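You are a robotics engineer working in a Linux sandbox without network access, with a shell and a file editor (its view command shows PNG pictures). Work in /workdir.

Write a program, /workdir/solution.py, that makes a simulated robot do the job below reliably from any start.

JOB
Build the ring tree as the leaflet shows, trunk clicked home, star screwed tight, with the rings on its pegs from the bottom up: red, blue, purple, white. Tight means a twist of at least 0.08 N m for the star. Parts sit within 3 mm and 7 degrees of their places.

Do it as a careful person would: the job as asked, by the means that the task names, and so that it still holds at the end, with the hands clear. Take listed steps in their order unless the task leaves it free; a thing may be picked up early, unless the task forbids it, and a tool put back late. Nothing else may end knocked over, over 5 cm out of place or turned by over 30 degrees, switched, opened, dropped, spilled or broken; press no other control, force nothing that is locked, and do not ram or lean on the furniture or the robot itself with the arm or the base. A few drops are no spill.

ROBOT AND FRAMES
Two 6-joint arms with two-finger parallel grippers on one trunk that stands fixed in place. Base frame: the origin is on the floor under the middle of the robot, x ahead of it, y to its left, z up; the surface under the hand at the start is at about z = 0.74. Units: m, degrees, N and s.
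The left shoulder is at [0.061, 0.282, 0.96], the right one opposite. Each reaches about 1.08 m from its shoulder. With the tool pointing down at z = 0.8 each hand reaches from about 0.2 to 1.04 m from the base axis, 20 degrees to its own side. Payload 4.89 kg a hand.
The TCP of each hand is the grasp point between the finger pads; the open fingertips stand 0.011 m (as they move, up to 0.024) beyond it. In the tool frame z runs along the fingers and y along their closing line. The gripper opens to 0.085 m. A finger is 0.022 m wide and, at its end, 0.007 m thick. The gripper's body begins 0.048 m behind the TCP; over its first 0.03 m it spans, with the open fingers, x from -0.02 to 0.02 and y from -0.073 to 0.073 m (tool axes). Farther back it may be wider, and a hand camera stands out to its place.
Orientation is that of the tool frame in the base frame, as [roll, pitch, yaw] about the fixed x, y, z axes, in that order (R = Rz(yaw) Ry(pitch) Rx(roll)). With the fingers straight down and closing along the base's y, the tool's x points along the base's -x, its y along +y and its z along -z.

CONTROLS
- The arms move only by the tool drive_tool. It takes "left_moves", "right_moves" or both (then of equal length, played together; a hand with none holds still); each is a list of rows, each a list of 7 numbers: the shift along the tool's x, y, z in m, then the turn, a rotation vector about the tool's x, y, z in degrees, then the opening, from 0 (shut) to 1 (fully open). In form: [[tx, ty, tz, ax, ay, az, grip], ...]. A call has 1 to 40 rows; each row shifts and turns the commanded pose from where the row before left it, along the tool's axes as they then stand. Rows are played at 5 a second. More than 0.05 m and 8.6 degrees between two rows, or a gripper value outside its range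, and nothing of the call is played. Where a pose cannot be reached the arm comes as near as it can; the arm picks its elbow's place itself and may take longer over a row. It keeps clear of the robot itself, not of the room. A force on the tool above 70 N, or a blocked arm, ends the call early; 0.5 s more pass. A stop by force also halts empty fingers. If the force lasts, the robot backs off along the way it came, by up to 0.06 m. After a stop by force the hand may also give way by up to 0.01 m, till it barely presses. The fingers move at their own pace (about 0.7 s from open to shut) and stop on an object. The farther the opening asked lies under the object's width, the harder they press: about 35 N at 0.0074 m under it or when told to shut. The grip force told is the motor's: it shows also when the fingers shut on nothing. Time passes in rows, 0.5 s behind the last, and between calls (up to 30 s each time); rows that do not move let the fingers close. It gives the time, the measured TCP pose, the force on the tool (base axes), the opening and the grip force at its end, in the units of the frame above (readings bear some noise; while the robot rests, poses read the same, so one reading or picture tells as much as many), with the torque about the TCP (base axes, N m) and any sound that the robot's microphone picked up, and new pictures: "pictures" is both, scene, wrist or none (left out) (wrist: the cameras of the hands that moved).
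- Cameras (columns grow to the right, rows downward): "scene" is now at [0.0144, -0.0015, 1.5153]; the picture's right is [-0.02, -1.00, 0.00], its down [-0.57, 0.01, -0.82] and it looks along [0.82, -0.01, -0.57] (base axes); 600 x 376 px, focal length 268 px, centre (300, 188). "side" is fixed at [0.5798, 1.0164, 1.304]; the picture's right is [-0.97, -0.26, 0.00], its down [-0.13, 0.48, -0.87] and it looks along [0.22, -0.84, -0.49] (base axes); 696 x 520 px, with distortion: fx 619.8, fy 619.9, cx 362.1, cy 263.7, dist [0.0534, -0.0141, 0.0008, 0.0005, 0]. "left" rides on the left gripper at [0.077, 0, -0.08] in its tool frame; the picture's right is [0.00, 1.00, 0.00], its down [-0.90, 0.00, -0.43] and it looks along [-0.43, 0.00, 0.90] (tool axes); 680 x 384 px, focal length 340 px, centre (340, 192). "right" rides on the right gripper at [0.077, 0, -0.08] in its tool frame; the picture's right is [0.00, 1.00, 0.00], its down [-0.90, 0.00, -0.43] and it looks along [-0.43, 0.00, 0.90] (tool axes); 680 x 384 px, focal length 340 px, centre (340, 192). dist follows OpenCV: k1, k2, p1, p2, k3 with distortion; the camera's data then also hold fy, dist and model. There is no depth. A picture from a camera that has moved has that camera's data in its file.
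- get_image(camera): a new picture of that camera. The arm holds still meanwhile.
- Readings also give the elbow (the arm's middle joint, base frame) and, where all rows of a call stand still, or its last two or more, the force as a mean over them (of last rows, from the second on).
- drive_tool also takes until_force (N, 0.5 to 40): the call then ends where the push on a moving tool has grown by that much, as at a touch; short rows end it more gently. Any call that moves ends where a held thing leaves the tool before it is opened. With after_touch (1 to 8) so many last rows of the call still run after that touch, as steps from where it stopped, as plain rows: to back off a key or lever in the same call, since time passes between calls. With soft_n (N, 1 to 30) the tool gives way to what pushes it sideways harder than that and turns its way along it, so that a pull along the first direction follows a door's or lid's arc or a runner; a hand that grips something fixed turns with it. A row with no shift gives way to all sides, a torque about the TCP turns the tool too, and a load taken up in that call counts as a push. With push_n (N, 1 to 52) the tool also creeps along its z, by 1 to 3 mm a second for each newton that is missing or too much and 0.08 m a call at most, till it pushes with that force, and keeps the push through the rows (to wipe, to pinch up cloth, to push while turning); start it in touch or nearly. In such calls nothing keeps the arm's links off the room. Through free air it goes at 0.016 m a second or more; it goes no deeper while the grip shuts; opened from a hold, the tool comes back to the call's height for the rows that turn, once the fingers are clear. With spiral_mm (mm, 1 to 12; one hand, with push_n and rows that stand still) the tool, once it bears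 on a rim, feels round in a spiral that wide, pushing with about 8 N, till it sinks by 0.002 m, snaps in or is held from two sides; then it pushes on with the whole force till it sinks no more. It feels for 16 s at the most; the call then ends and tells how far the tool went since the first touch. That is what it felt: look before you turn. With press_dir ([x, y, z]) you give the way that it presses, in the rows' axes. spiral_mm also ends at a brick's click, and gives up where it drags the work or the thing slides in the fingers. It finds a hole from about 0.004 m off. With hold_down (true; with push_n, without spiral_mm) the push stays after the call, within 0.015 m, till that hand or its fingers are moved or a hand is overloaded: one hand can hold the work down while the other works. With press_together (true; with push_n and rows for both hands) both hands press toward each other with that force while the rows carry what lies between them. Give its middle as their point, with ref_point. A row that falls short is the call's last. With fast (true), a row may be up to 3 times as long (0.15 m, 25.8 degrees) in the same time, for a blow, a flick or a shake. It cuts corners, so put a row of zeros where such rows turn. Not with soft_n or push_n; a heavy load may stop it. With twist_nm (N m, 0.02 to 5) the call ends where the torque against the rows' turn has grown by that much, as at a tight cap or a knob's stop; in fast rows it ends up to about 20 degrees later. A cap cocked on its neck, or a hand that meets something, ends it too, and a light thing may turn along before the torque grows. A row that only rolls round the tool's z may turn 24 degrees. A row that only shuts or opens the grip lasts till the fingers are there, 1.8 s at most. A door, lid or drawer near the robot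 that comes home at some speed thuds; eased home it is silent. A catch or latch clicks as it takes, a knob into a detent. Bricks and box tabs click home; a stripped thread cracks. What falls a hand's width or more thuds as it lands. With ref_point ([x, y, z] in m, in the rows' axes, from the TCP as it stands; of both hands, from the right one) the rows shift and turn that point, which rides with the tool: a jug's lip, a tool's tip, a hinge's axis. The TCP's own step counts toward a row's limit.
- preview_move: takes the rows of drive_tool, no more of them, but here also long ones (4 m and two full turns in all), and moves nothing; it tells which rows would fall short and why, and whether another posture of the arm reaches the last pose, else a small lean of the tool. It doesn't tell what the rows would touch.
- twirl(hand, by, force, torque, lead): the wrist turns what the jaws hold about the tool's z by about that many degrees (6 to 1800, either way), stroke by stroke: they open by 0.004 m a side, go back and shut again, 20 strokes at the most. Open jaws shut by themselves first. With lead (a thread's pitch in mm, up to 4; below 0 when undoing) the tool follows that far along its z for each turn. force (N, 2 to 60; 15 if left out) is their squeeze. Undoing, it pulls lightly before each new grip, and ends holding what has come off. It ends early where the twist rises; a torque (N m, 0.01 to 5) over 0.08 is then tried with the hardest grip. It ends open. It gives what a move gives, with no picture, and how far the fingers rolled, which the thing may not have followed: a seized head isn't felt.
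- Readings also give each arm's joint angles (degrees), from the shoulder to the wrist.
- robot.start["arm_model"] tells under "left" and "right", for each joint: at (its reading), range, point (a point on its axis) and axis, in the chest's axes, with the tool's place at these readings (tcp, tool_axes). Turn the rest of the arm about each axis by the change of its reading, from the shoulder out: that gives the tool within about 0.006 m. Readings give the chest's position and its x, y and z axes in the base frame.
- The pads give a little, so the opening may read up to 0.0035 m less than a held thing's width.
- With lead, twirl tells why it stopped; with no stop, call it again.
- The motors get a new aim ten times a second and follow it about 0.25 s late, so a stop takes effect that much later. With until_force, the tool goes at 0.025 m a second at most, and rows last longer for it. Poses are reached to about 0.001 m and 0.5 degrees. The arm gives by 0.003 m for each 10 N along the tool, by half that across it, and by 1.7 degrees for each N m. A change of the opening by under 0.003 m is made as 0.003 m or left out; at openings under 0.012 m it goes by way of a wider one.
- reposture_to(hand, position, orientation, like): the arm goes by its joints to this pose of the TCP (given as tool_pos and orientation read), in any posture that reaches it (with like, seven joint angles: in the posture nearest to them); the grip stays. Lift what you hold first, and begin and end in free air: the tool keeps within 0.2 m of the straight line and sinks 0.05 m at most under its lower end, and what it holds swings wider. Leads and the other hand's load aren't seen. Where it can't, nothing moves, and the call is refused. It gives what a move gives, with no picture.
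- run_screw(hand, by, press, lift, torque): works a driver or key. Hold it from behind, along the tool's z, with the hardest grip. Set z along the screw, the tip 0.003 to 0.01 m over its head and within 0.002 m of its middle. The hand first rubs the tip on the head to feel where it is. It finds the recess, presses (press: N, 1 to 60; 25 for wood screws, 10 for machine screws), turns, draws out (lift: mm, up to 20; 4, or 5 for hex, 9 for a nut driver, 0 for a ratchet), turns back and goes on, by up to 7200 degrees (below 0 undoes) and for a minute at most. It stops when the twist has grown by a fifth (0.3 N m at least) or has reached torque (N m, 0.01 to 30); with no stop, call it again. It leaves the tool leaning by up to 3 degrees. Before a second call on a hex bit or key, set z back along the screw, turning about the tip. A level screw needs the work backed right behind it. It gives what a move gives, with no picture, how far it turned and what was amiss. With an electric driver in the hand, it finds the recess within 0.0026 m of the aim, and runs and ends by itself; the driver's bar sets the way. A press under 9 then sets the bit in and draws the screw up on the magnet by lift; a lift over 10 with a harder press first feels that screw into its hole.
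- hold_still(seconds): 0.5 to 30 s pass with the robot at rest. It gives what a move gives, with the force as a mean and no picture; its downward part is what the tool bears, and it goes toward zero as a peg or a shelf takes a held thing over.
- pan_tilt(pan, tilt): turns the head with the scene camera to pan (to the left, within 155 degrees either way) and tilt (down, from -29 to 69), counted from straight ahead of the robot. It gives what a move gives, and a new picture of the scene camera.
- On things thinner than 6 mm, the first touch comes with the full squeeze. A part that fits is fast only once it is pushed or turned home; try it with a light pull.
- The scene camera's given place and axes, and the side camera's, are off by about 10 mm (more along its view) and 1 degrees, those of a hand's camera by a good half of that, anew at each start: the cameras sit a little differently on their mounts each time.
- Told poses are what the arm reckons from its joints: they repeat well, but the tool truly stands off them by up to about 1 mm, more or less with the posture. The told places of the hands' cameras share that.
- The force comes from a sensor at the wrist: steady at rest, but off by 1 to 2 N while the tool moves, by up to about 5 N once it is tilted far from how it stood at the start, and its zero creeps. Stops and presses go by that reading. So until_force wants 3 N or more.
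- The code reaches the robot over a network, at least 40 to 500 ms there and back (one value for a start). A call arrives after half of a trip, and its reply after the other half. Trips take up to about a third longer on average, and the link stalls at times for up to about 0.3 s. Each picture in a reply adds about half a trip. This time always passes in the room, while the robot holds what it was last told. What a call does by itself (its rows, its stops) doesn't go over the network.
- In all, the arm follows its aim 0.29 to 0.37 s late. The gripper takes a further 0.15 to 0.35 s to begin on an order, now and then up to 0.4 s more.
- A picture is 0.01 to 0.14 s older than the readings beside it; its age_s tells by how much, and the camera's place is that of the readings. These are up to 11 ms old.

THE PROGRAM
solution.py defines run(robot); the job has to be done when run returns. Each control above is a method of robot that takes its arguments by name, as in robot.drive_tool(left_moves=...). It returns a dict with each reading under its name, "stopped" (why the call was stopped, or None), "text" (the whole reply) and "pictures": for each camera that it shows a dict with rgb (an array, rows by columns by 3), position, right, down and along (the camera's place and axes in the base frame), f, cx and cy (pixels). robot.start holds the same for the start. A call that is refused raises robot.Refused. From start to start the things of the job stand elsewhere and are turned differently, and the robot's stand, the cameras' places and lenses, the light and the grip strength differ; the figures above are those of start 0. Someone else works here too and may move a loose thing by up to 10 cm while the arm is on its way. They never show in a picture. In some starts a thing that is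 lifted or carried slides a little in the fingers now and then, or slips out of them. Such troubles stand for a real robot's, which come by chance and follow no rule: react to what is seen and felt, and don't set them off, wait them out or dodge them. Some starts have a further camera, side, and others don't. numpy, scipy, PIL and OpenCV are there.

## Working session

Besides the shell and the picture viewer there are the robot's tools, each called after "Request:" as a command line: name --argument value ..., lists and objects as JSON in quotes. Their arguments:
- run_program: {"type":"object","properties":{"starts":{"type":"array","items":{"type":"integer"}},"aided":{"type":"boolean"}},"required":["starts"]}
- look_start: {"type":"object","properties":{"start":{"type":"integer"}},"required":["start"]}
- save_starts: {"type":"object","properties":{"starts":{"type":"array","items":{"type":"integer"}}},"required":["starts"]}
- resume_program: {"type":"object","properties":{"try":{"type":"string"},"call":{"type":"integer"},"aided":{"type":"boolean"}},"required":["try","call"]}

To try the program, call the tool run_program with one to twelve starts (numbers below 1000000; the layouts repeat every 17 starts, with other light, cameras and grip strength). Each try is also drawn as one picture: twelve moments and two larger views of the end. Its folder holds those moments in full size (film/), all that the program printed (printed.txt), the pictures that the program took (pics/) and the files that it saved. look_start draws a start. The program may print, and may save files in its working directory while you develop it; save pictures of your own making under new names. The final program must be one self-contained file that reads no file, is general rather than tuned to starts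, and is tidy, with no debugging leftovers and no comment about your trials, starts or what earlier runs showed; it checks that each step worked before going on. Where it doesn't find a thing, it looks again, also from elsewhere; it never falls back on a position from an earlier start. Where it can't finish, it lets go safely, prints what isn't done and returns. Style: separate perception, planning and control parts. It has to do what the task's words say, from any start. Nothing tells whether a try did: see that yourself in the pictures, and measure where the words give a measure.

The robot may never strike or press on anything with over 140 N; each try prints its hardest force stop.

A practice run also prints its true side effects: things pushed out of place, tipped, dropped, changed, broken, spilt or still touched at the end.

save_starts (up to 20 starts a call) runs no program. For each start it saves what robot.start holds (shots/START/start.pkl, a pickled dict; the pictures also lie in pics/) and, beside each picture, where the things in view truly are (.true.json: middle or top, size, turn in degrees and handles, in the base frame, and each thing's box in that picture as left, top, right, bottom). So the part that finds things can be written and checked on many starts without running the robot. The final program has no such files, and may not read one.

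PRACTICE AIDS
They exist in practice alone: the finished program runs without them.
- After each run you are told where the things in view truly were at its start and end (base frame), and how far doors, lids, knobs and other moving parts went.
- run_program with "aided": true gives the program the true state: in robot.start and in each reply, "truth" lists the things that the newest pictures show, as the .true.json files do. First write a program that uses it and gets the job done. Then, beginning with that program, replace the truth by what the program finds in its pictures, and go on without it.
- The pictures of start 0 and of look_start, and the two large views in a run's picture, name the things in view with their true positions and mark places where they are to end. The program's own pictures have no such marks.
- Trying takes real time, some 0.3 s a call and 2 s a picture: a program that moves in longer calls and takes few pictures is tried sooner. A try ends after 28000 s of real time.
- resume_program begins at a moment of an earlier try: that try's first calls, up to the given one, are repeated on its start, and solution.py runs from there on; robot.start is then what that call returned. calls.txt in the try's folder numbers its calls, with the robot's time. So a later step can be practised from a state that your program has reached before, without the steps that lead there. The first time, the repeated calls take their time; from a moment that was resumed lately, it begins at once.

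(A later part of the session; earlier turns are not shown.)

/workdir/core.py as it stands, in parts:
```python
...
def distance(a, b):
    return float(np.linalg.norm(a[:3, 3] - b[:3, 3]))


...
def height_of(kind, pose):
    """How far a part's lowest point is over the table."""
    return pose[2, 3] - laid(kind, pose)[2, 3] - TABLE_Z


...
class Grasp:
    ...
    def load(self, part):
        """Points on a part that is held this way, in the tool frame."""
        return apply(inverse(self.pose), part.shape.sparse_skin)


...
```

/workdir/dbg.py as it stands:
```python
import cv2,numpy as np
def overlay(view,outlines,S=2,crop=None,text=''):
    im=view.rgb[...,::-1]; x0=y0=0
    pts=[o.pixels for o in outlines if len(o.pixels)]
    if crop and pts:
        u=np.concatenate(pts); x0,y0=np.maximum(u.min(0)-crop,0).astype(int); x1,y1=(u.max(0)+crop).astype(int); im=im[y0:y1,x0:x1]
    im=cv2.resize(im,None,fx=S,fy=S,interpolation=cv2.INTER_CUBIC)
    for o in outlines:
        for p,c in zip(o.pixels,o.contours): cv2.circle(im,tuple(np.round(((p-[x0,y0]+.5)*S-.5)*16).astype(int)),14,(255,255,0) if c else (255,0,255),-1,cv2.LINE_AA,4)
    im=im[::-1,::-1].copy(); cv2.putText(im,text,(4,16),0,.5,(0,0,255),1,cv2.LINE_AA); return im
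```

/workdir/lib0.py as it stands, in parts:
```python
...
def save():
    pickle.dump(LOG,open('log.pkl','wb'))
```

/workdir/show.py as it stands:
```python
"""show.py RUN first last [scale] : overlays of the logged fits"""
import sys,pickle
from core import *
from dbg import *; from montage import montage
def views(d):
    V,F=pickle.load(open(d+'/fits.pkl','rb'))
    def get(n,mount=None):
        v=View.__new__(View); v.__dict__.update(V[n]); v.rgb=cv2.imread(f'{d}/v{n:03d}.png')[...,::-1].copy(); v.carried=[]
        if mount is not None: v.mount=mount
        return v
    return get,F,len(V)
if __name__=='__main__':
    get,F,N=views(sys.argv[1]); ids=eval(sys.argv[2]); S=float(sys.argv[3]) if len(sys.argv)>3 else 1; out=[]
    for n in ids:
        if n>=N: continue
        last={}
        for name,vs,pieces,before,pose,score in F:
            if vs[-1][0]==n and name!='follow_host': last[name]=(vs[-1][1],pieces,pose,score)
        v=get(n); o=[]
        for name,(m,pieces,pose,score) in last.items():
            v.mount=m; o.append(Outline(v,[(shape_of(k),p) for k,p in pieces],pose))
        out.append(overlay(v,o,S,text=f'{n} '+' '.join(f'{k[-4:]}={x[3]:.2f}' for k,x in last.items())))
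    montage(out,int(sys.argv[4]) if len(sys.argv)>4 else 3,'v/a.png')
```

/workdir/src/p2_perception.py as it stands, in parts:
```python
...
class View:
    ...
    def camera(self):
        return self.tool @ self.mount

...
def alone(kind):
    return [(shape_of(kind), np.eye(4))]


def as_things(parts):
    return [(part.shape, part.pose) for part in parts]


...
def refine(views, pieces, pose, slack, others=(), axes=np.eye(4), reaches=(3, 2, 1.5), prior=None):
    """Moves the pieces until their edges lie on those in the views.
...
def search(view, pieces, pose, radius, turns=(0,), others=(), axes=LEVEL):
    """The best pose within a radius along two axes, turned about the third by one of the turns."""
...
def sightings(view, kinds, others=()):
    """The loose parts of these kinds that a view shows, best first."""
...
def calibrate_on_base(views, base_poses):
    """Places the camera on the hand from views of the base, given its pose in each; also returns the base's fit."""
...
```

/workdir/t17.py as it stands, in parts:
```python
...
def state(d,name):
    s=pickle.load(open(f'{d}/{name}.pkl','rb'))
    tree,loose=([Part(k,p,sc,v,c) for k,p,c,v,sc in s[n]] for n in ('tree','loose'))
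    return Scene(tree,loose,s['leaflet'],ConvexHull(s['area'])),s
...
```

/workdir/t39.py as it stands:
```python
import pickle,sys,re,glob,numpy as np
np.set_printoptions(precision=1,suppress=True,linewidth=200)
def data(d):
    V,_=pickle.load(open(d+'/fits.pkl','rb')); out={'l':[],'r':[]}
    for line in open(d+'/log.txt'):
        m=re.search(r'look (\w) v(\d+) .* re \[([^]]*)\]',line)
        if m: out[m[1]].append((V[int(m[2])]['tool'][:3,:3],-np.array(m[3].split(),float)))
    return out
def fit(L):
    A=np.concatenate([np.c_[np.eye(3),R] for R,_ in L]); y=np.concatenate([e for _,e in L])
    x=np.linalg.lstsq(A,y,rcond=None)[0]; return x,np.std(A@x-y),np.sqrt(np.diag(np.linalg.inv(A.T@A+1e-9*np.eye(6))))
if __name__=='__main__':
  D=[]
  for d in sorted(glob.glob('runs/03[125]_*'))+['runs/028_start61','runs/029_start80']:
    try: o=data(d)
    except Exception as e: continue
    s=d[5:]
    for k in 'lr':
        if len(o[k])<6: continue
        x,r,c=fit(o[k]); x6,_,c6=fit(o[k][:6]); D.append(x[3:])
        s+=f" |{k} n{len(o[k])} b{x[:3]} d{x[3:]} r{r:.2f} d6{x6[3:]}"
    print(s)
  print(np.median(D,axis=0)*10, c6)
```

View /workdir/v/a.png

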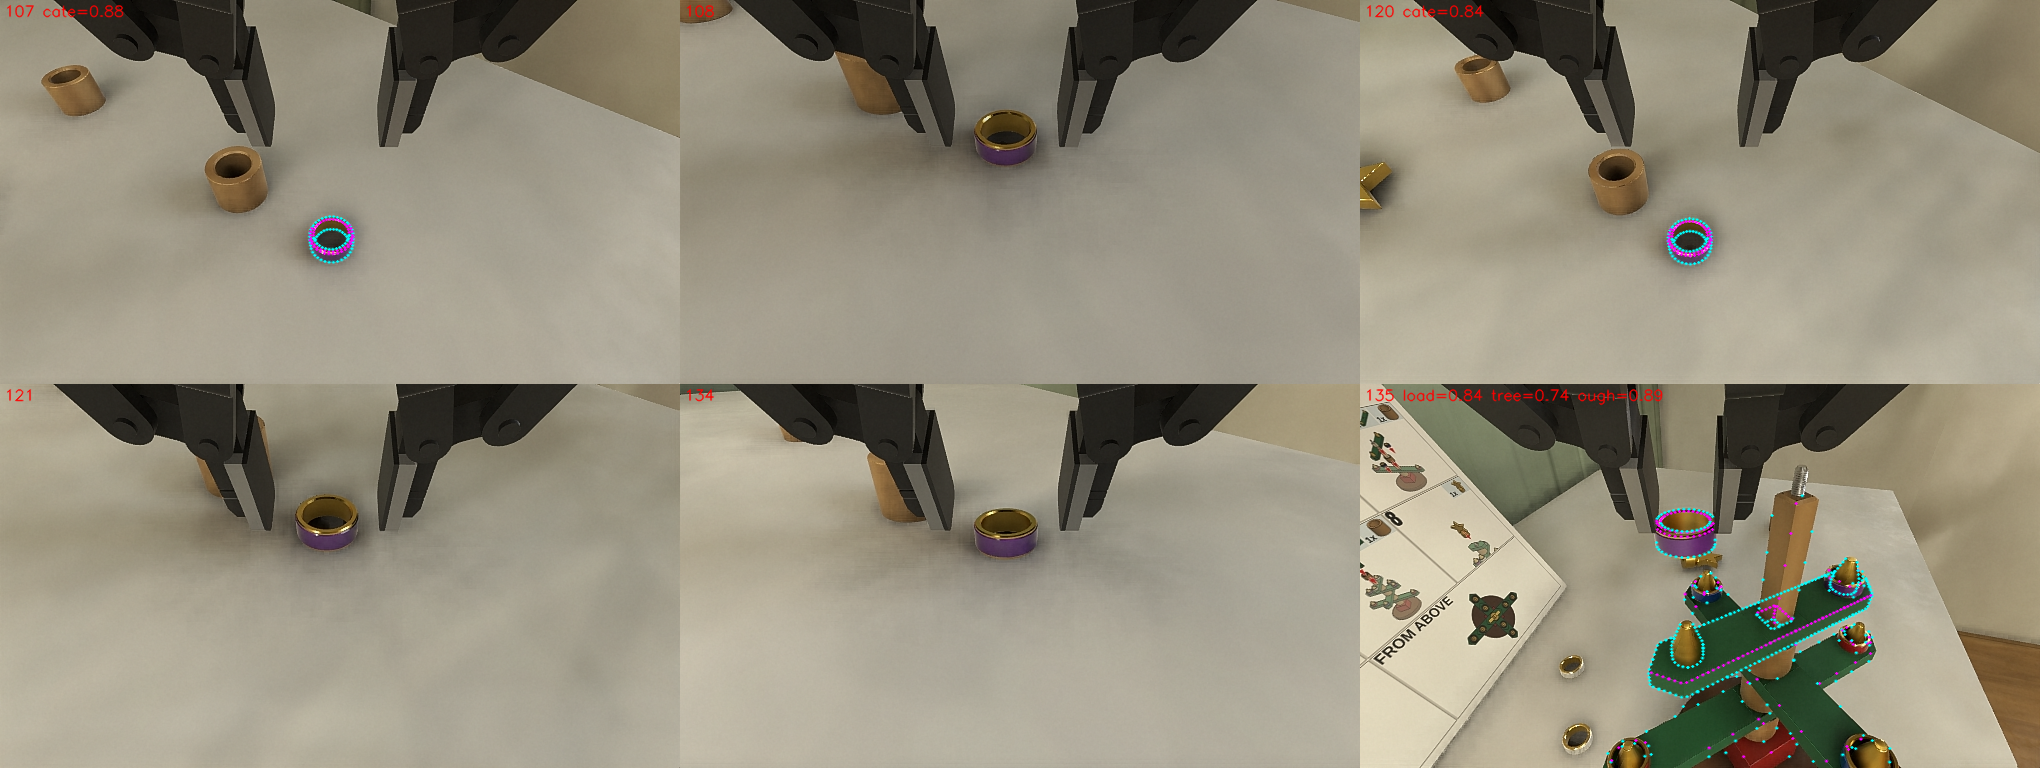

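```bash
cd /workdir && sed -n 290,372p src/p2_perception.py; grep -n -A14 "^def laid" src/*.py; grep -n -A45 "^def fit_stray" src/p2_perception.py; python3 show.py runs/035_start124 "[55,56,57,61,62,94]" 1 3 | tail -1
```

```text
            trust = weights / (1 + (errors / (0.35 * reach)) ** 2)
            step -= np.linalg.solve(slopes.T @ (slopes * trust[:, None]) + np.diag(stiffness),
                                    slopes.T @ (trust * errors) + stiffness * step)
        pose = pivot @ twist(step) @ local
    return judge(views, pieces, pose, others)


def judge(views, pieces, pose, others=()):
    """How well the views bear out that the pieces are at this pose."""
    outlines = [Outline(view, pieces, pose, others) for view in views]
    counts = [len(outline.points) + 1e-6 for outline in outlines]
    score, snug = np.average([(outline.scores()[0], outline.snugness()) for outline in outlines], 0, counts)
    return Fit(pose, score, max(outline.share for outline in outlines), int(max(counts)), snug)


def search(view, pieces, pose, radius, turns=(0,), others=(), axes=LEVEL):
    """The best pose within a radius along two axes, turned about the third by one of the turns."""
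    middle, best = apply(pose, centre_of(pieces)), None
    for degrees in sorted(turns, key=abs):
        turned = twist(np.r_[middle, np.cross(*axes) * math.radians(degrees)]) @ shift(*-middle) @ pose
        outline = Outline(view, pieces, turned, others, most=200)
        offset, score = outline.best_shift(radius, axes)
        if best is None or score > best.score + 0.01:
            best = Fit(shift(*offset) @ turned, score, outline.share)
    return best


def locate(view, kind, pose, radius, yaws=(0,), others=()):
    """Finds a part that rests on the table near the given pose."""
    rough = search(view, alone(kind), grounded(kind, pose), radius, yaws, others)
    if rough.score < 0.5 * GOOD_SCORE:
        return rough
    return refine([view], alone(kind), rough.pose, resting(kind, pose), others)


def likelier(expected, *rivals):
    """The expected fit, unless a rival is clearly better."""
    rival = max(rivals, key=lambda fit: fit.snug, default=expected)
    return rival if rival.snug > expected.snug + 0.2 and rival.good else expected


def follow_load(view, kind, pose, others=()):
    """Finds a held part near where it should be; it can slide and turn only between the pads.

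    One picture tells its distance poorly, so that is kept unless the part has clearly slid.
    """
    pieces, slack = alone(kind), np.array([0.004, 0.0003, 0.004, 0.003, 0.03, 0.003])
    sight = apply(inverse(view.tool) @ pose, centre_of(pieces)) - view.mount[:3, 3]
    facing = view.tool @ turn("y", math.degrees(math.atan2(sight[0], sight[2])))
    rough = search(view, pieces, pose, 0.012, (0, -4, 4, -9, 9, -15, 15), others, view.tool[:3, [0, 2]].T)
    kept = refine([view], pieces, pose, np.array([0.0002, 0.0001, FIXED, 0.001, 0.002, 0.001]), others, facing)
    slid = [refine([view], pieces, start, slack, others, view.tool, (6, 4, 3, 2, 1.5)) for start in (pose, rough.pose)]
    before, *after = (view.project(apply(fit.pose, shape_of(kind).skin)) for fit in (kept, *slid))
    return likelier(kept, *[fit for fit, pixels in zip(slid, after)
                            if np.abs(pixels - before)[view.contains(before)].max(initial=0) > 2.5])


def follow_tree(views, tree, others=(), radius=0.015, turns=(0, -3, 3)):
    """Finds the tree within a radius of where it last stood, going by the last view first; gives its base's pose."""
    base = tree[0].pose
    pieces = [(part.shape, inverse(base) @ part.pose) for part in tree]
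    slack = np.array([0.0005, 0.0005, 0.0003, FIXED, FIXED, 0.005])
    near = search(views[-1], pieces, base, 0.003, (0,), others, views[-1].camera[:3, :2].T)
    far = search(views[-1], pieces, base, radius, turns, others)
    return likelier(refine(views, pieces, near.pose, slack, others, prior=base),
                    refine(views, pieces, far.pose, 6 * slack, others))


def find_tree(views, tree):
    """Finds the tree in the two views that face it best, even if it was moved some way."""
    middle = tree[0].middle
    views = sorted(views, key=lambda view: unit(middle - view.camera[:3, 3]) @ view.camera[:3, 2])[-2:]
    fit = follow_tree(views, tree)
    return fit if fit.good else follow_tree(views, tree, (), 0.15, range(-42, 43, 6))


def follow_bough(views, bough, others=()):
    """Fits a bough on the tree, within the play that it has on the trunk."""
    return refine(views, alone(bough.kind), bough.pose, np.array([0.0006, 0.0006, 0.0004, 0.002, 0.002, 0.02]), others)


def presence(view, kind, pose, others=()):
    """How well a view bears out that a part is at this pose, give or take a little."""
src/p1_geometry.py:248:def laid(kind, pose):
src/p1_geometry.py-249-    """The like for a part that touches the table, turned as in this pose."""
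src/p1_geometry.py-250-    corners = apply(pose, shape_of(kind).triangles.reshape(-1, 3))
src/p1_geometry.py-251-    low, high = corners.min(axis=0), corners.max(axis=0)
src/p1_geometry.py-252-    return shift(*-(low + high)[:2] / 2, -low[2]) @ pose
src/p1_geometry.py-253-
src/p1_geometry.py-254-
src/p1_geometry.py-255-def height_of(kind, pose):
src/p1_geometry.py-256-    """How far a part's lowest point is over the table."""
src/p1_geometry.py-257-    return pose[2, 3] - laid(kind, pose)[2, 3] - TABLE_Z
src/p1_geometry.py-258-
src/p1_geometry.py-259-
src/p1_geometry.py-260-def grounded(kind, pose):
src/p1_geometry.py-261-    """The pose with the part right on the table, if it is nearly so."""
src/p1_geometry.py-262-    return raised(pose, -height_of(kind, pose)) if height_of(kind, pose) < 0.005 else pose
675:def fit_stray(views, kind, cloud, others):
676-    """The best fit of a part, lying in any way, to the views of a cloud of points."""
677-    poses = ways_to_lie(kind, cloud)
678-    for reaches, kept in (((0.009, 0.006), 8), ((0.007, 0.005, 0.003, 0.002, 0.001), 3)):
679-        results = sorted((jiggled(views, kind, pose, others, reaches) for pose in poses), key=lambda result: -result[0])
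680-        poses = [pose for _, pose in results[:kept]]
681-    if kind in WHEELS:
682-        flat = on_table(*cloud.mean(axis=0)[:2])
683-        for pose, yaws in ((flat, (0,)), (flat @ laid(kind, turn("x", 90)), range(0, 360, 15))):
684-            poses += [search(view, alone(kind), pose, 0.015, yaws, others).pose for view in views]
685-    slack = np.array([FREE] * 5 + [FIXED if kind in WHEELS else FREE])
686-    fits = [refine(views, alone(kind), pose, slack, others, pose, (5, 4, 3, 2, 1.5)) for pose in poses]
687-    best = settled(views, kind, max(fits, key=lambda fit: fit.merit), others)
688-    return replace(best, pose=right_way_round(views, kind, best.pose, others))
689-
690-
691-def settled(views, kind, fit, others):
692-    """A fit made to touch the table if it nearly does, and to lie in the usual way unless it clearly doesn't."""
693-    height = height_of(kind, fit.pose)
694-    if height < 0.004:
695-        slack = np.maximum(resting(kind, fit.pose), (0, 0, 0, 0.01, 0.01, 0))
696-        fit = refine(views, alone(kind), fit.pose, slack, others, prior=raised(fit.pose, -height))
697-    frame = min((fit.pose @ twin @ inverse(lying(kind)) for twin in symmetries(kind, flipped=True)), key=lean)
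698-    if height > 0.004 or lean(frame) > 12:
699-        return fit
700-    usual = on_table(*frame[:2, 3], bearing(frame[:3, 0])) @ lying(kind)
701-    return likelier(refine(views, alone(kind), usual, resting(kind, usual), others, reaches=(4, 3, 2, 1.5)), fit)
702-
703-
704-def identify(views, close, kinds, cloud, others):
705-    """The part of one of these kinds that some close views show at a cloud of points; or None."""
706-    fits = {}
707-    for kind in kinds:
708-        margin = np.array([0.14, 0.14, 0.05]) if is_long(kind) else 0.015
709-        low, high = np.maximum(cloud.min(axis=0) - margin, (0, -1, TABLE_Z + 0.002)), cloud.max(axis=0) + margin
710-        clouds = stray_clouds(views, paint_of(kind), others, low, high)[:3 if is_long(kind) else 1] or [cloud]
711-        fits[kind] = fit_stray(close, kind, np.concatenate(clouds), others)
712-    kind, fit = max(fits.items(), key=lambda entry: entry[1].merit)
713-    sure = fit.merit > LEAST_MERIT[paint_of(kind)] and min(fit.score, fit.snug) > 0.28 and fit.share > 0.4
714-    return Part(kind, fit.pose, fit.score) if sure else None
715-
716-
717-def could_rest(part, others):
718-    """Whether a part touches the table or one of the others, and isn't one of them."""
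719-    touching = part.skin[:, 2].min() < TABLE_Z + 0.004 or cKDTree(skins(others)).query(part.skin)[0].min() < 0.005
720-    return touching and all(np.linalg.norm(part.middle - other.middle) > 0.008 for other in others)
```

View /workdir/v/a.png

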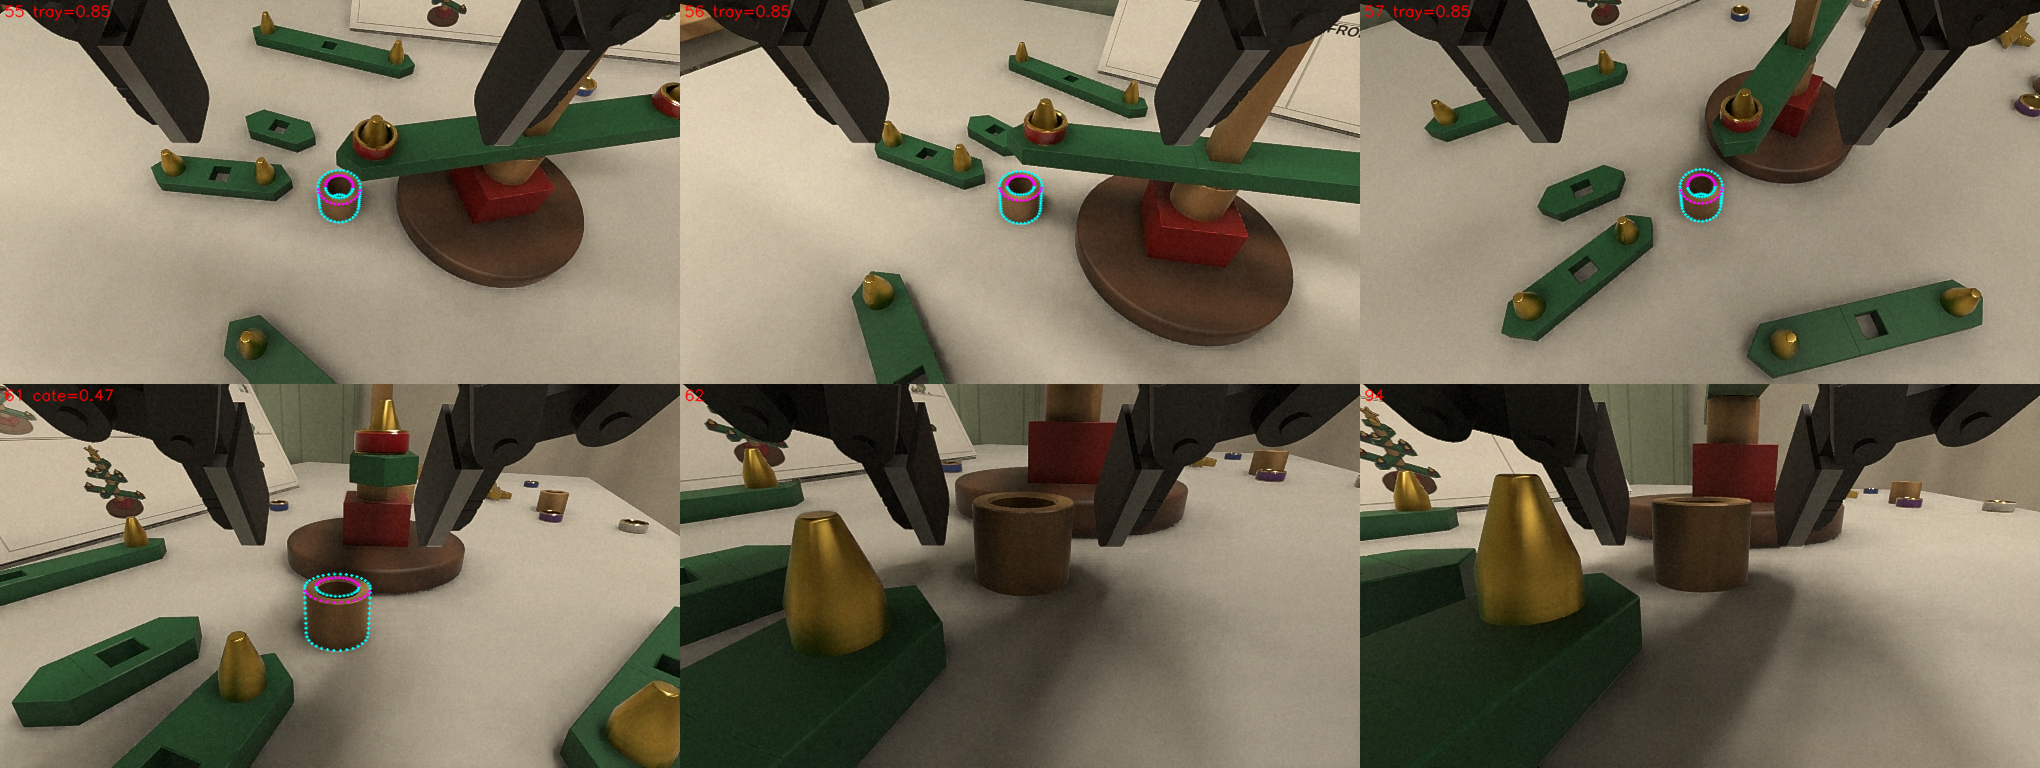

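```bash
cd /workdir && cat show.py | sed -n 1,30p; cat > t44.py <<'E'
import glob,re,sys
from show import *
from t17 import state
np.set_printoptions(precision=1,suppress=True,linewidth=200)
for d in sorted(glob.glob('runs/0[23][1257891]_*')):
    if d<'runs/027' or '119' in d: continue
    L=open(d+'/log.txt').read().split('\n'); got=None
    for i,l in enumerate(L):
        m=re.search(r'presence (.*) v(\d+) (\S+)',l)
        if m and 'look' in L[i-1] and 'play' in L[i-2] and 'until_force' in L[i-2] and float(m[3])<0.42:
            if got is None: got=views(d)
            get,F,N=got; n=int(m[2]); v=get(n)
            f=[f for f in F if f[0]=='locate' and f[1][0][0]==n-1]
            if not f: continue
            pose=f[-1][4]; kind=m[1]
            call=[re.search(r'call (\d+)',x)[1] for x in L[:i] if ' PICK ' in x][-1]
            sc,s=state(d,'s%03d'%int(call)); part=min(sc.loose+sc.tree,key=lambda p:distance(p.pose,pose)+(p.kind!=kind))
            others=as_things([p for p in sc.tree+sc.loose if p is not part])
            r=search(v,alone(kind),pose,0.0015,(0,),others,v.camera[:3,:2].T)
            g=refine([v],alone(kind),pose,np.array([.002,.002,.002,.01,.01,.01]),others)
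            print(d[5:],kind,n,m[3],'refined sc %.2f snug %.2f n %d'%(g.score,g.snug,g.edges),'GONE' if 'TROUBLE' in L[i+1] else '', [x[8:60] for x in L[i:i+60] if ' PICK ' in x][:1], pose[:2,3]*1000)
E
python3 t44.py; python3 - <<'E'
from show import *
np.set_printoptions(precision=1,suppress=True,linewidth=200)
d='runs/035_start123'; get,F,N=views(d)
for f in F:
    if f[0]=='locate' and f[2][0][0]=='ring':
        n=f[1][0][0]; V=[get(n),get(n+1)]
        g=refine(V,alone('ring'),f[4],np.array([.01,.01,.01,.001,.001,.001]),(),reaches=(6,4,3,2,1.5))
        print(n,f[4][:2,3]*1000,(g.pose-f[4])[:3,3]*1000,'%.2f %.2f'%(g.score,g.snug))
E
```

```text
"""show.py RUN first last [scale] : overlays of the logged fits"""
import sys,pickle
from core import *
from dbg import *; from montage import montage
def views(d):
    V,F=pickle.load(open(d+'/fits.pkl','rb'))
    def get(n,mount=None):
        v=View.__new__(View); v.__dict__.update(V[n]); v.rgb=cv2.imread(f'{d}/v{n:03d}.png')[...,::-1].copy(); v.carried=[]
        if mount is not None: v.mount=mount
        return v
    return get,F,len(V)
if __name__=='__main__':
    get,F,N=views(sys.argv[1]); ids=eval(sys.argv[2]); S=float(sys.argv[3]) if len(sys.argv)>3 else 1; out=[]
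    for n in ids:
        if n>=N: continue
        last={}
        for name,vs,pieces,before,pose,score in F:
            if vs[-1][0]==n and name!='follow_host': last[name]=(vs[-1][1],pieces,pose,score)
        v=get(n); o=[]
        for name,(m,pieces,pose,score) in last.items():
            v.mount=m; o.append(Outline(v,[(shape_of(k),p) for k,p in pieces],pose))
        out.append(overlay(v,o,S,text=f'{n} '+' '.join(f'{k[-4:]}={x[3]:.2f}' for k,x in last.items())))
    montage(out,int(sys.argv[4]) if len(sys.argv)>4 else 3,'v/a.png')
027_start34 star 177 0.40 refined sc 0.31 snug 0.36 n 127  ['ICK star [ 0.706 -0.143] left tilt 0 cam low at [0. '] [ 748.4 -179.1]
027_start36 ring 59 0.00 refined sc 0.00 snug 0.00 n 121 GONE ['ICK blue ring [ 0.81  -0.255] right tilt 28 cam low '] [690.2 233. ]
027_start36 ring 81 0.29 refined sc 0.18 snug 0.23 n 82  ['ICK blue ring [0.918 0.068] left tilt 42 cam high at'] [745.2 307.6]
027_start36 ring 127 0.41 refined sc 0.24 snug 0.18 n 122  ['ICK bead [ 0.957 -0.033] right tilt 47 cam low at [-'] [ 527.1 -197.9]
027_start36 ring 149 0.29 refined sc 0.21 snug 0.23 n 83  ['ICK white ring [0.742 0.296] left tilt 28 cam low at'] [742.7 301.1]
027_start36 star 181 0.39 refined sc 0.37 snug 0.37 n 127  ['ICK star [0.705 0.003] left tilt 0 cam low at [0.   '] [723.3 -23.5]
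027_start38 ring 36 0.00 refined sc 0.00 snug 0.01 n 117 GONE ['ICK red ring [0.698 0.014] left tilt 15 cam low at ['] [749.5   3.2]
027_start41 star 154 0.36 refined sc 0.32 snug 0.35 n 127  ['ICK star [0.695 0.203] right tilt 0 cam low at [0.  '] [716.5 220.5]
027_start43 ring 52 0.41 refined sc 0.37 snug 0.33 n 113  ['ICK blue ring [0.807 0.053] left tilt 15 cam low at '] [833.9 199.5]
027_start43 star 118 0.37 refined sc 0.25 snug 0.30 n 125  ['ICK star [ 0.707 -0.094] left tilt 0 cam low at [0. '] [714.  -66.9]
027_start46 bead 91 0.15 refined sc -0.03 snug 0.07 n 96 GONE ['ICK bead [0.581 0.069] left tilt 40 cam low at [-0.0'] [581.8  17.1]
027_start46 star 138 0.39 refined sc 0.35 snug 0.32 n 127  ['ICK star [ 0.701 -0.067] left tilt 0 cam low at [0. '] [723.8 -92.2]
027_start48 star 126 0.41 refined sc 0.31 snug 0.36 n 128  ['ICK star [ 0.697 -0.141] left tilt 0 cam low at [0. '] [ 811.1 -163.9]
027_start49 star 118 0.41 refined sc 0.30 snug 0.17 n 127  ['ICK star [ 0.691 -0.017] left tilt 0 cam low at [0. '] [720.5 -21.6]
028_start53 bead 28 0.36 refined sc 0.33 snug 0.39 n 96  ['ICK longest bough [0.699 0.49 ] left tilt 28 cam low'] [697.8  85. ]
028_start53 ring 107 0.00 refined sc 0.00 snug 0.01 n 104 GONE ['ICK white ring [0.842 0.091] left tilt 42 cam low at'] [917.6  66.9]
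028_start53 star 139 0.39 refined sc 0.34 snug 0.37 n 128  ['ICK star [ 0.704 -0.014] left tilt 0 cam low at [0. '] [722.2 -41.2]
028_start54 ring 100 0.00 refined sc 0.00 snug 0.01 n 117 GONE ['ICK white ring [0.702 0.284] left tilt 15 cam low at'] [709.7 188.3]
028_start56 star 117 0.41 refined sc 0.38 snug 0.38 n 128  ['ICK star [ 0.695 -0.081] left tilt 0 cam low at [0. '] [ 698.5 -115.2]
028_start57 ring 33 0.00 refined sc 0.00 snug 0.00 n 114 GONE ['ICK red ring [0.786 0.112] left tilt 15 cam low at ['] [813.3  66.1]
028_start59 star 151 0.41 refined sc 0.32 snug 0.31 n 128  ['ICK star [ 0.702 -0.154] left tilt 0 cam low at [0. '] [ 691.6 -184.2]
028_start61 star 136 0.34 refined sc 0.38 snug 0.31 n 128  ['ICK star [ 0.691 -0.089] left tilt 0 cam low at [0. '] [ 716.7 -104.4]
029_start68 star 152 0.38 refined sc 0.30 snug 0.34 n 129  ['ICK star [ 0.728 -0.197] right tilt 61 cam high at ['] [ 751.4 -179.3]
029_start68 star 170 0.37 refined sc 0.30 snug 0.32 n 129  ['ICK star [ 0.609 -0.193] right tilt 51 cam high at ['] [ 704.6 -217.5]
029_start72 longest bough 42 0.41 refined sc 0.43 snug 0.60 n 225  ['ICK red ring [0.75  0.002] left tilt 15 cam low at ['] [688.5 443.6]
029_start72 star 145 0.35 refined sc 0.31 snug 0.35 n 127  ['ICK star [ 0.69  -0.141] right tilt 61 cam high at ['] [866.2 -75.8]
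029_start72 star 158 0.38 refined sc 0.37 snug 0.35 n 127  ['ICK star [ 0.697 -0.145] left tilt 0 cam low at [0. '] [ 711.1 -116.2]
029_start75 star 130 0.35 refined sc 0.32 snug 0.36 n 127  ['ICK star [0.694 0.204] right tilt 0 cam low at [0.  '] [730.8 224.7]
029_start76 star 132 0.34 refined sc 0.28 snug 0.33 n 127  ['ICK star [ 0.701 -0.154] left tilt 0 cam low at [0. '] [ 687.7 -183.9]
029_start77 star 116 0.39 refined sc 0.30 snug 0.36 n 127  ['ICK star [ 0.707 -0.094] left tilt 0 cam low at [0. '] [ 739.6 -101.9]
029_start80 trunk 17 0.34 refined sc 0.31 snug 0.28 n 87  ['ICK bead [0.684 0.189] right tilt 40 cam low at [-0.'] [611.7 -37.8]
029_start80 bead 120 0.37 refined sc 0.34 snug 0.41 n 96  ['ICK short bough [0.965 0.424] left tilt 15 cam low a'] [581.   16.6]
029_start80 star 154 0.34 refined sc 0.29 snug 0.36 n 128  ['ICK star [ 0.701 -0.068] left tilt 0 cam low at [0. '] [723.  -90.9]
029_start82 bead 52 0.34 refined sc 0.28 snug 0.39 n 70  ['ICK long bough [0.938 0.311] left tilt 15 cam low at'] [657.5 103.5]
029_start82 star 125 0.36 refined sc 0.36 snug 0.28 n 127  ['ICK star [ 0.696 -0.139] left tilt 0 cam low at [0. '] [ 811.7 -163.1]
029_start83 star 142 0.41 refined sc 0.35 snug 0.33 n 128  ['ICK star [ 0.704 -0.015] left tilt 0 cam low at [0. '] [716.6 -19.1]
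029_start84 star 121 0.36 refined sc 0.35 snug 0.36 n 127  ['ICK star [0.705 0.084] left tilt 0 cam low at [0.   '] [722.9  56.8]
031_start100 ring 59 0.00 refined sc 0.00 snug 0.01 n 120 GONE ['ICK blue ring [ 0.848 -0.188] right tilt 0 cam low a'] [ 798.1 -258.6]
031_start100 star 135 0.41 refined sc 0.30 snug 0.34 n 127  ['ICK star [ 0.691 -0.015] left tilt 0 cam low at [0. '] [718.7 -20.3]
031_start101 star 125 0.35 refined sc 0.34 snug 0.32 n 127  ['ICK star [0.705 0.098] left tilt 0 cam low at [0.   '] [720.6  73.2]
031_start86 star 131 0.40 refined sc 0.29 snug 0.37 n 127  ['ICK star [0.691 0.008] left tilt 0 cam low at [0.   '] [708.4   8.1]
031_start87 bead 30 0.40 refined sc 0.38 snug 0.41 n 97  ['ICK longest bough [0.701 0.491] left tilt 28 cam low'] [696.9  85.6]
031_start87 longest bough 48 0.32 refined sc 0.41 snug 0.52 n 234  ['ICK red ring [0.588 0.115] left tilt 0 cam low at [-'] [683.6 395.9]
031_start87 bead 109 0.00 refined sc 0.00 snug 0.00 n 0 GONE ['ICK bead [ 0.958 -0.035] right tilt 47 cam low at [-'] [958.6 -35. ]
031_start87 bead 122 0.00 refined sc 0.00 snug 0.00 n 0 GONE ['ICK bead [ 0.958 -0.035] right tilt 40 cam low at [-'] [958.6 -35.1]
031_start87 star 169 0.38 refined sc 0.32 snug 0.38 n 127  ['ICK star [0.705 0.001] left tilt 0 cam low at [0.   '] [723.3 -25.2]
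031_start88 star 121 0.38 refined sc 0.33 snug 0.35 n 127  ['ICK star [0.7   0.008] left tilt 0 cam low at [0.   '] [660.8 -13.5]
031_start90 star 135 0.39 refined sc 0.31 snug 0.37 n 127  ['ICK star [ 0.695 -0.078] left tilt 0 cam low at [0. '] [ 699.7 -113. ]
031_start92 top bough 123 0.36 refined sc 0.38 snug 0.46 n 118  ['ICK star [0.941 0.13 ] left tilt 74 cam high at [-0.'] [660.4 533.7]
031_start92 star 132 0.40 refined sc 0.36 snug 0.36 n 128  ['ICK star [0.695 0.188] right tilt 0 cam low at [0.  '] [717.  209.7]
031_start94 ring 52 0.33 refined sc 0.19 snug 0.32 n 115  ['ICK blue ring [0.808 0.055] left tilt 15 cam low at '] [833.1 198.5]
031_start94 star 117 0.39 refined sc 0.33 snug 0.33 n 127  ['ICK star [ 0.707 -0.093] left tilt 0 cam low at [0. '] [ 739.2 -104.1]
031_start95 star 146 0.32 refined sc 0.29 snug 0.33 n 127  ['ICK star [ 0.683 -0.113] right tilt 61 cam high at ['] [ 684.3 -120.3]
031_start95 star 159 0.36 refined sc 0.32 snug 0.35 n 127  ['ICK star [ 0.693 -0.119] left tilt 0 cam low at [0. '] [ 704.  -137.4]
031_start97 trunk 17 0.00 refined sc 0.00 snug 0.01 n 88 GONE ['ICK trunk [ 0.582 -0.206] right tilt 68 cam low at ['] [614.  -38.1]
031_start97 bead 106 0.38 refined sc 0.32 snug 0.40 n 96  ['ICK short bough [0.965 0.424] left tilt 15 cam low a'] [583.4  16.3]
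031_start97 star 145 0.40 refined sc 0.31 snug 0.33 n 128  ['ICK star [ 0.701 -0.068] left tilt 0 cam low at [0. '] [723.1 -92.6]
032_start102 star 125 0.30 refined sc 0.29 snug 0.33 n 127  ['ICK star [ 0.691 -0.055] left tilt 0 cam low at [0. '] [702.1  20.1]
032_start105 bead 40 0.36 refined sc 0.40 snug 0.61 n 96  ['ICK longest bough [0.629 0.535] left tilt 28 cam low'] [793.   45.7]
032_start105 star 133 0.41 refined sc 0.35 snug 0.30 n 127  ['ICK star [0.698 0.009] left tilt 0 cam low at [0.   '] [657.1 -11.5]
032_start108 bead 21 0.32 refined sc 0.29 snug 0.52 n 96  ['ICK longest bough [0.7   0.464] left tilt 28 cam low'] [738.3  74. ]
032_start108 bead 67 -0.00 refined sc -0.01 snug 0.06 n 96 GONE ['ICK bead [0.589 0.046] left tilt 40 cam low at [-0.0'] [555.2 130.9]
032_start108 bead 123 0.41 refined sc 0.66 snug 0.58 n 97  ['ICK top bough [0.78  0.376] left tilt 0 cam low at ['] [818.1 -86.7]
032_start109 star 130 0.34 refined sc 0.32 snug 0.35 n 128  ['ICK star [0.695 0.203] right tilt 0 cam low at [0.  '] [716.3 224.7]
032_start110 longest bough 29 0.39 refined sc 0.48 snug 0.70 n 239  ['ICK red ring [0.595 0.24 ] left tilt 0 cam low at [-'] [718.9 485.6]
032_start110 long bough 52 0.38 refined sc 0.49 snug 0.61 n 238  ['ICK blue ring [0.675 0.015] left tilt 0 cam low at ['] [896.2 460.7]
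032_start110 star 124 0.31 refined sc 0.29 snug 0.33 n 129  ['ICK star [ 0.703 -0.154] left tilt 0 cam low at [0. '] [ 688.6 -183.7]
032_start112 star 199 0.40 refined sc 0.34 snug 0.37 n 127  ['ICK star [ 0.692 -0.086] left tilt 0 cam low at [0. '] [ 718.6 -106.2]
032_start113 medium bough 68 0.00 refined sc 0.00 snug 0.00 n 189 GONE ['ICK medium bough [0.694 0.265] right tilt 28 cam low'] [610.9 314.6]
032_start114 star 127 0.39 refined sc 0.35 snug 0.36 n 127  ['ICK star [ 0.701 -0.069] left tilt 0 cam low at [0. '] [722.2 -91.8]
035_start11 base 13 -0.00 refined sc 0.00 snug 0.00 n 248 GONE ['ICK base [0.809 0.076] left tilt 0 cam low at [0.   '] [770.2  14.2]
035_start11 star 162 0.41 refined sc 0.33 snug 0.39 n 127  ['ICK star [ 0.694 -0.209] left tilt 0 cam low at [0. '] [ 673.7 -189.1]
035_start116 bead 31 -0.00 refined sc 0.00 snug 0.01 n 97 GONE ['ICK bead [0.709 0.261] right tilt 40 cam low at [-0.'] [800.2 255.7]
035_start116 star 138 0.37 refined sc 0.28 snug 0.31 n 127  ['ICK star [ 0.696 -0.141] left tilt 0 cam low at [0. '] [ 810.2 -165.8]
035_start118 longest bough 40 0.36 refined sc 0.37 snug 0.46 n 202  ['ICK longest bough [0.731 0.542] left tilt 28 cam low'] [703.2 583.8]
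035_start118 star 161 0.33 refined sc 0.29 snug 0.33 n 129  ['ICK star [0.704 0.084] left tilt 0 cam low at [0.   '] [720.2  58.4]
035_start121 star 126 0.38 refined sc 0.34 snug 0.36 n 128  ['ICK star [ 0.703 -0.012] left tilt 0 cam low at [0. '] [723.3 -36.9]
035_start122 star 115 0.41 refined sc 0.38 snug 0.40 n 127  ['ICK star [0.7   0.007] left tilt 0 cam low at [0.   '] [661.  -14.2]
035_start123 longest bough 40 0.40 refined sc 0.53 snug 0.67 n 252  ['ICK red ring [0.749 0.004] left tilt 15 cam low at ['] [737.  425.2]
035_start124 bead 62 0.24 refined sc 0.20 snug 0.17 n 96 GONE ['ICK bead [0.741 0.36 ] left tilt 40 cam low at [-0.0'] [741.3 362.5]
035_start124 bead 78 0.24 refined sc 0.16 snug 0.20 n 97 GONE ['ICK bead [0.742 0.36 ] left tilt 47 cam low at [-0.0'] [740.9 362.1]
035_start124 ring 110 0.00 refined sc 0.00 snug 0.02 n 103 GONE ['ICK blue ring [0.874 0.119] left tilt 15 cam high at'] [931.4 131.2]
035_start124 star 185 0.40 refined sc 0.35 snug 0.30 n 127  ['ICK star [ 0.695 -0.081] left tilt 0 cam low at [0. '] [ 699.1 -115.7]
035_start127 star 185 0.31 refined sc 0.29 snug 0.34 n 127  ['ICK star [ 0.702 -0.155] left tilt 0 cam low at [0. '] [ 689.3 -185.3]
46 [746.6   4. ] [ 0.8 -0.2 -1.4] 0.79 0.59
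59 [765.   42.9] [ 0.7 -0.  -1.5] 0.81 0.62
65 [836.8  11.7] [-0.9 -0.3  1.5] 0.77 0.56
81 [887.3  31.1] [-0.3 -0.4  0.8] 0.84 0.54
86 [949.2 -79.8] [-0.2 -0.1  0.3] 0.85 0.52
102 [583.9  74.2] [-0.5  0.1  0.1] 0.79 0.56
107 [ 669.4 -248.8] [ 0.6 -0.6 -1.6] 0.89 0.61
120 [ 680.2 -247.5] [ 0.3 -0.5 -1. ] 0.81 0.56
133 [ 683.6 -256.5] [ 1.  -0.7 -1.6] 0.80 0.56
150 [872.1 213.3] [ 0.3 -0.6 -1.3] 0.86 0.64
155 [921.9 144.7] [ 0.1 -0.6 -1.2] 0.89 0.63
```

```bash
cd /workdir && grep -n "^GOOD_SCORE\|^PRESENT\|GOOD_SCORE, " src/*.py | head -3; cat > t45.py <<'E'
import glob,re,sys
from show import *
from t39 import data,fit
np.set_printoptions(precision=1,suppress=True,linewidth=200)
out=[]
for d in sys.argv[1:]:
    if '119' in d or d.endswith('032_start116'): continue
    get,F,N=views(d); log=open(d+'/log.txt').read()
    side={int(n):s for s,n in re.findall(r'look (\w) v(\d+)',log)}
    Z={'l':[],'r':[]}
    for f in F:
        if f[0]=='locate' and f[2][0][0]=='ring' and f[5]>0.5:
            n=f[1][0][0]
            if n+1>=N or side[n]!=side[n+1]: continue
            V=[get(n),get(n+1)]
            if np.linalg.norm(V[1].tool[:3,3]-f[4][:3,3])>0.045: continue
            g=refine(V,alone('ring'),f[4],np.array([.01,.01,.01,.001,.001,.001]),(),reaches=(6,4,3,2,1.5))
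            if g.snug>0.35: Z[side[n]].append(g.pose[2,3]*1000-f[4][2,3]*1000+height_of('ring',f[4])*1000)
    o=data(d); s=pickle.load(open(sorted(glob.glob(d+'/s[0-9]*.pkl'))[0],'rb')); line=d[5:]
    for k,name,ids in (('l','left',[0,1,2,3,10,11]),('r','right',[4,5,6,7,8,9])):
        V=[get(n,s['mounts'][name]) for n in ids if side[n]==k]
        seen=[(v,f[0].pose) for v in V for f in [sightings(v,['base'])] if f]
        bz=calibrate_on_base(*zip(*seen))[1].pose[2,3]*1000-740
        b=fit(o[k])[0]
        line+=f" |{k} bz {b[2]:.1f} base {bz:.1f} rings {np.array(Z[k])}"
        out+=[(k=='r',b[2],bz,z) for z in Z[k]]
    print(line,flush=True)
np.save('/tmp/z_%s.npy'%sys.argv[1][5:8],out)
E
(python3 t45.py runs/031_* runs/029_start[67]* > /tmp/a.txt &); python3 t45.py runs/035_* runs/032_* > /tmp/b.txt; sleep 5; cat /tmp/a.txt /tmp/b.txt
```

```text
031_start100 |l bz -0.4 base 0.4 rings [0.5 0.6 1.4 0.8 1.6 0.9 0.9 1.6] |r bz 0.5 base 0.2 rings [1.8]
031_start101 |l bz -0.3 base -0.5 rings [-0.1  1.6  0.6 -0.2  1.2  0.8 -0.2  1.2] |r bz 0.9 base 0.9 rings []
031_start86 |l bz -0.4 base 1.0 rings [1.4 2.1 2.1 2.6 2.3 2.4 1.5 2.3] |r bz 0.6 base 0.7 rings []
031_start87 |l bz -0.4 base -0.7 rings [ 0.3  0.1  0.1 -1.   0.6  0.4 -0.9] |r bz 0.6 base 0.7 rings [0.8]
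031_start88 |l bz -0.5 base 0.3 rings [0.8 1.  1.1 1.4 2.  0.7 1.5] |r bz 0.9 base 1.3 rings [1.]
031_start90 |l bz -0.5 base -1.2 rings [ 0.3  0.7  0.6 -0.7  0.7 -0.5  0.   0.1] |r bz 0.7 base 1.5 rings []
031_start92 |l bz -0.5 base -0.7 rings [ 1.5 -0.4  0.8  1.1  0.2  0.8] |r bz 0.7 base 2.3 rings [3.5 3.6]
031_start94 |l bz -0.4 base 0.2 rings [ 0.9 -1.5  0.8  1.4  0.2  0.7  1. ] |r bz 0.5 base 0.9 rings [1.4]
031_start95 |l bz -0.5 base -0.4 rings [-0.2  1.3  0.3] |r bz 0.7 base 0.7 rings [1.2 2.3 0.3 0.4 1.4]
031_start96 |l bz -0.5 base -1.2 rings [] |r bz 0.7 base 1.1 rings []
031_start97 |l bz -0.3 base -0.6 rings [ 0.  -0.3  0.5] |r bz 0.7 base 1.1 rings [1.2 2.5 1.7 1.8 1.8]
031_start98 |l bz -0.3 base -0.5 rings [ 0.1 -0.   0.7  0.1  0.7  0.8  0.5  0.8  0.9] |r bz 0.8 base 1.4 rings []
029_start68 |l bz -0.3 base -0.6 rings [-1.2  1.5 -0.7 -0.4  0.6 -0.4  0. ] |r bz 0.6 base 0.6 rings [1.  0.9]
029_start72 |l bz -0.5 base -0.1 rings [ 0.6  0.4  0.3 -0.1  0.2] |r bz 0.7 base 0.6 rings [2.5 1.1 1.1]
029_start74 |l bz -0.4 base -0.2 rings [ 0.5  0.8 -0.1  1.1] |r bz 0.8 base 1.3 rings [1.  1.5 1.  1. ]
029_start75 |l bz -0.4 base -0.4 rings [ 1.4 -0.1  0.3  1.7  0.6  0.7] |r bz 0.8 base 0.7 rings [2.1 2. ]
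029_start76 |l bz -0.4 base -0.9 rings [ 1.2  0.3 -0.1  0.5 -1.1  0.4  0.6] |r bz 0.5 base 0.6 rings [1.2]
029_start77 |l bz -0.3 base -0.0 rings [ 1.4 -1.3  1.2  1.7  0.6  0.6  1.1] |r bz 0.7 base 1.3 rings [1.5]
035_start11 |l bz -0.5 base -0.7 rings [0.4 0.2 0.  0.2] |r bz 0.6 base 1.8 rings [2.1 3.4 2.7 3.6]
035_start116 |l bz -0.4 base 0.2 rings [ 0.6  1.5  0.6  1.7 -0.5  1.8] |r bz 0.5 base -0.2 rings [2.4 0.8 4.2]
035_start118 |l bz -0.3 base 0.1 rings [0.5 1.9 0.6 0.6 1.  2.  0.7 1.4] |r bz 0.1 base 0.2 rings []
035_start120 |l bz -0.4 base -0.4 rings [0.3 1.5 1.8 1.  1.4 0.8 0.7 0.5] |r bz 0.8 base 0.6 rings []
035_start121 |l bz -0.5 base 0.1 rings [1.9 1.3 1.1 0.  1.5 0.8 0.9] |r bz 0.8 base 1.4 rings [0.9]
035_start122 |l bz -0.4 base -0.0 rings [0.5 0.3 0.7 1.7 1.3 0.2 0.8] |r bz 0.6 base 1.0 rings [1.4]
035_start123 |l bz -0.5 base -1.6 rings [-1.2 -1.3  0.2 -1.4 -0.8 -1.5 -1.1 -1.1] |r bz 0.8 base 0.4 rings [1.7 0.9 0.5]
035_start124 |l bz -0.5 base -1.4 rings [-0.4  0.4 -1.  -0.2 -0.  -1.4 -0.8 -0.5] |r bz 0.8 base 1.2 rings []
035_start125 |l bz -0.4 base -0.7 rings [-0.2 -0.3 -0.5 -0.9  0.5] |r bz 0.5 base 2.3 rings [1.5 2.4 2.1]
035_start126 |l bz -0.3 base -0.6 rings [2.5 0.7 1.2 2.  0.2 0.6] |r bz 0.4 base -0.2 rings [0.9 1.5]
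035_start127 |l bz -0.4 base -0.0 rings [ 1.9  0.8  0.4  0.2  1.5 -0.2  0.3  1.6] |r bz 0.5 base 0.6 rings [0.4]
032_start102 |l bz -0.3 base -0.2 rings [-0.6  1.  -0.2  0.6 -0.3 -0. ] |r bz 0.5 base 0.1 rings [1.2 0.6]
032_start103 |l bz -0.4 base -0.3 rings [0.1 1.1 1.4 0.3 0.9 1.5 0.3 0.9] |r bz 0.4 base 0.8 rings []
032_start105 |l bz -0.3 base -0.4 rings [ 1.2 -0.4  1.5  0.6  1.1 -2.7  1.2] |r bz 0.7 base -0.3 rings [-0.5]
032_start106 |l bz -0.7 base -0.8 rings [-0.2  0.9 -0.6 -0.2 -0.1] |r bz 0.7 base 1.2 rings [3.2 1.8 1.6]
032_start108 |l bz -0.2 base -1.1 rings [-0.7 -0.7 -0.3 -1.4  0.7] |r bz 0.4 base 1.0 rings [0.7 1.5 1.1]
032_start109 |l bz -0.4 base -0.2 rings [2.  0.8 0.6 0.7 1.1 0.6] |r bz 0.5 base 0.1 rings [2.1 2.3]
032_start110 |l bz -0.4 base -0.7 rings [ 0.8  0.8 -0.2  1.3 -1.   0.3  0.7] |r bz 0.6 base 0.6 rings [0.8]
032_start112 |l bz -0.4 base -2.5 rings [-0.4 -1.3 -1.8] |r bz 0.5 base 1.1 rings [0.9 2.3 1.3 0.9 0.6]
032_start113 |l bz -0.3 base -1.3 rings [-0.4 -1.5 -0.5] |r bz 0.7 base 0.5 rings [1.3 1.7 1.1 1.5 2.5]
032_start114 |l bz -0.4 base -0.6 rings [ 0.8 -0.4  0.3] |r bz 0.5 base -0.1 rings [0.3 0.8 0.8 0.2 0.8]
032_start117 |l bz -0.3 base -0.2 rings [ 0.4 -0.   1.3 -0.   0.5 -0.2  0.3  0.9] |r bz 0.5 base -0.0 rings [2.2]
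```

```bash
cd /workdir && ls /tmp/z_*; python3 - <<'E'
import numpy as np,glob
A=np.concatenate([np.load(f) for f in glob.glob('/tmp/z_*.npy')])
r,b,base,z=A.T
print(len(z),'raw',z.mean(),z.std(),'minus b',(z-b).mean(),(z-b).std(),'minus base',(z-base).mean(),(z-base).std(), np.polyfit(base,z,1))
print(np.percentile(z,[1,5,50,95,99]),np.percentile(z-base,[1,5,50,95,99]))
E
grep -n "GOOD_SCORE =\|GOOD_SCORE,.*=" src/*.py; sed -n 1,30p src/p2_perception.py; sed -n 262,275p src/p1_geometry.py
```

```text
/tmp/z_031.npy
/tmp/z_035.npy
321 raw 0.7196994791709518 0.9928387288293394 minus b 0.8783600484412233 0.8863664784649494 minus base 0.8524744753029422 0.7429852388792298 [0.83986941 0.83121314]
[-1.46965767 -0.99265969  0.7396625   2.3230042   3.44846928] [-0.77155388 -0.27088804  0.81989827  1.99453923  2.51889447]
src/p2_perception.py:10:TREE_SCORE, PRESENT, GOOD_SCORE = 0.26, 0.33, 0.42


# ======================================================================================
# 2. Perception
# ======================================================================================

FREE = 1.0
FIXED = 1e-5
LEVEL = np.eye(3)[:2]
TREE_SCORE, PRESENT, GOOD_SCORE = 0.26, 0.33, 0.42
FAINTEST_STUD = 0.08


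def resting(kind, pose):
    """How far the fit of a part on the table may stray: along x, y, z (m) and about x, y, z (rad)."""
    return np.array([FREE, FREE, 0.0004, FIXED, FIXED, FIXED if kind in WHEELS and abs(pose[2, 2]) > 0.9 else FREE])


def ramp(value, low, high):
    return np.clip((value - low) / (high - low), 0, 1)


def sample(image, pixels):
    """Bilinear samples of an image at an array of (column, row) pixels."""
    flat = pixels.reshape(len(pixels), -1, 2).astype(np.float32)
    values = cv2.remap(image, flat, None, cv2.INTER_LINEAR, borderMode=cv2.BORDER_REPLICATE)
    return values.reshape(pixels.shape[:-1] + image.shape[2:])


class View:
    return raised(pose, -height_of(kind, pose)) if height_of(kind, pose) < 0.005 else pose


def toppled(kind, pose):
    """Whether a part that should lie on its underside is far from doing so."""
    return kind not in ("trunk", "star") and min(lean(pose @ twin) for twin in symmetries(kind, flipped=True)) > 35


def on_table(x, y, yaw=0.0):
    return shift(x, y, TABLE_Z) @ turn("z", yaw)


@dataclass(eq=False)
class Part:
```

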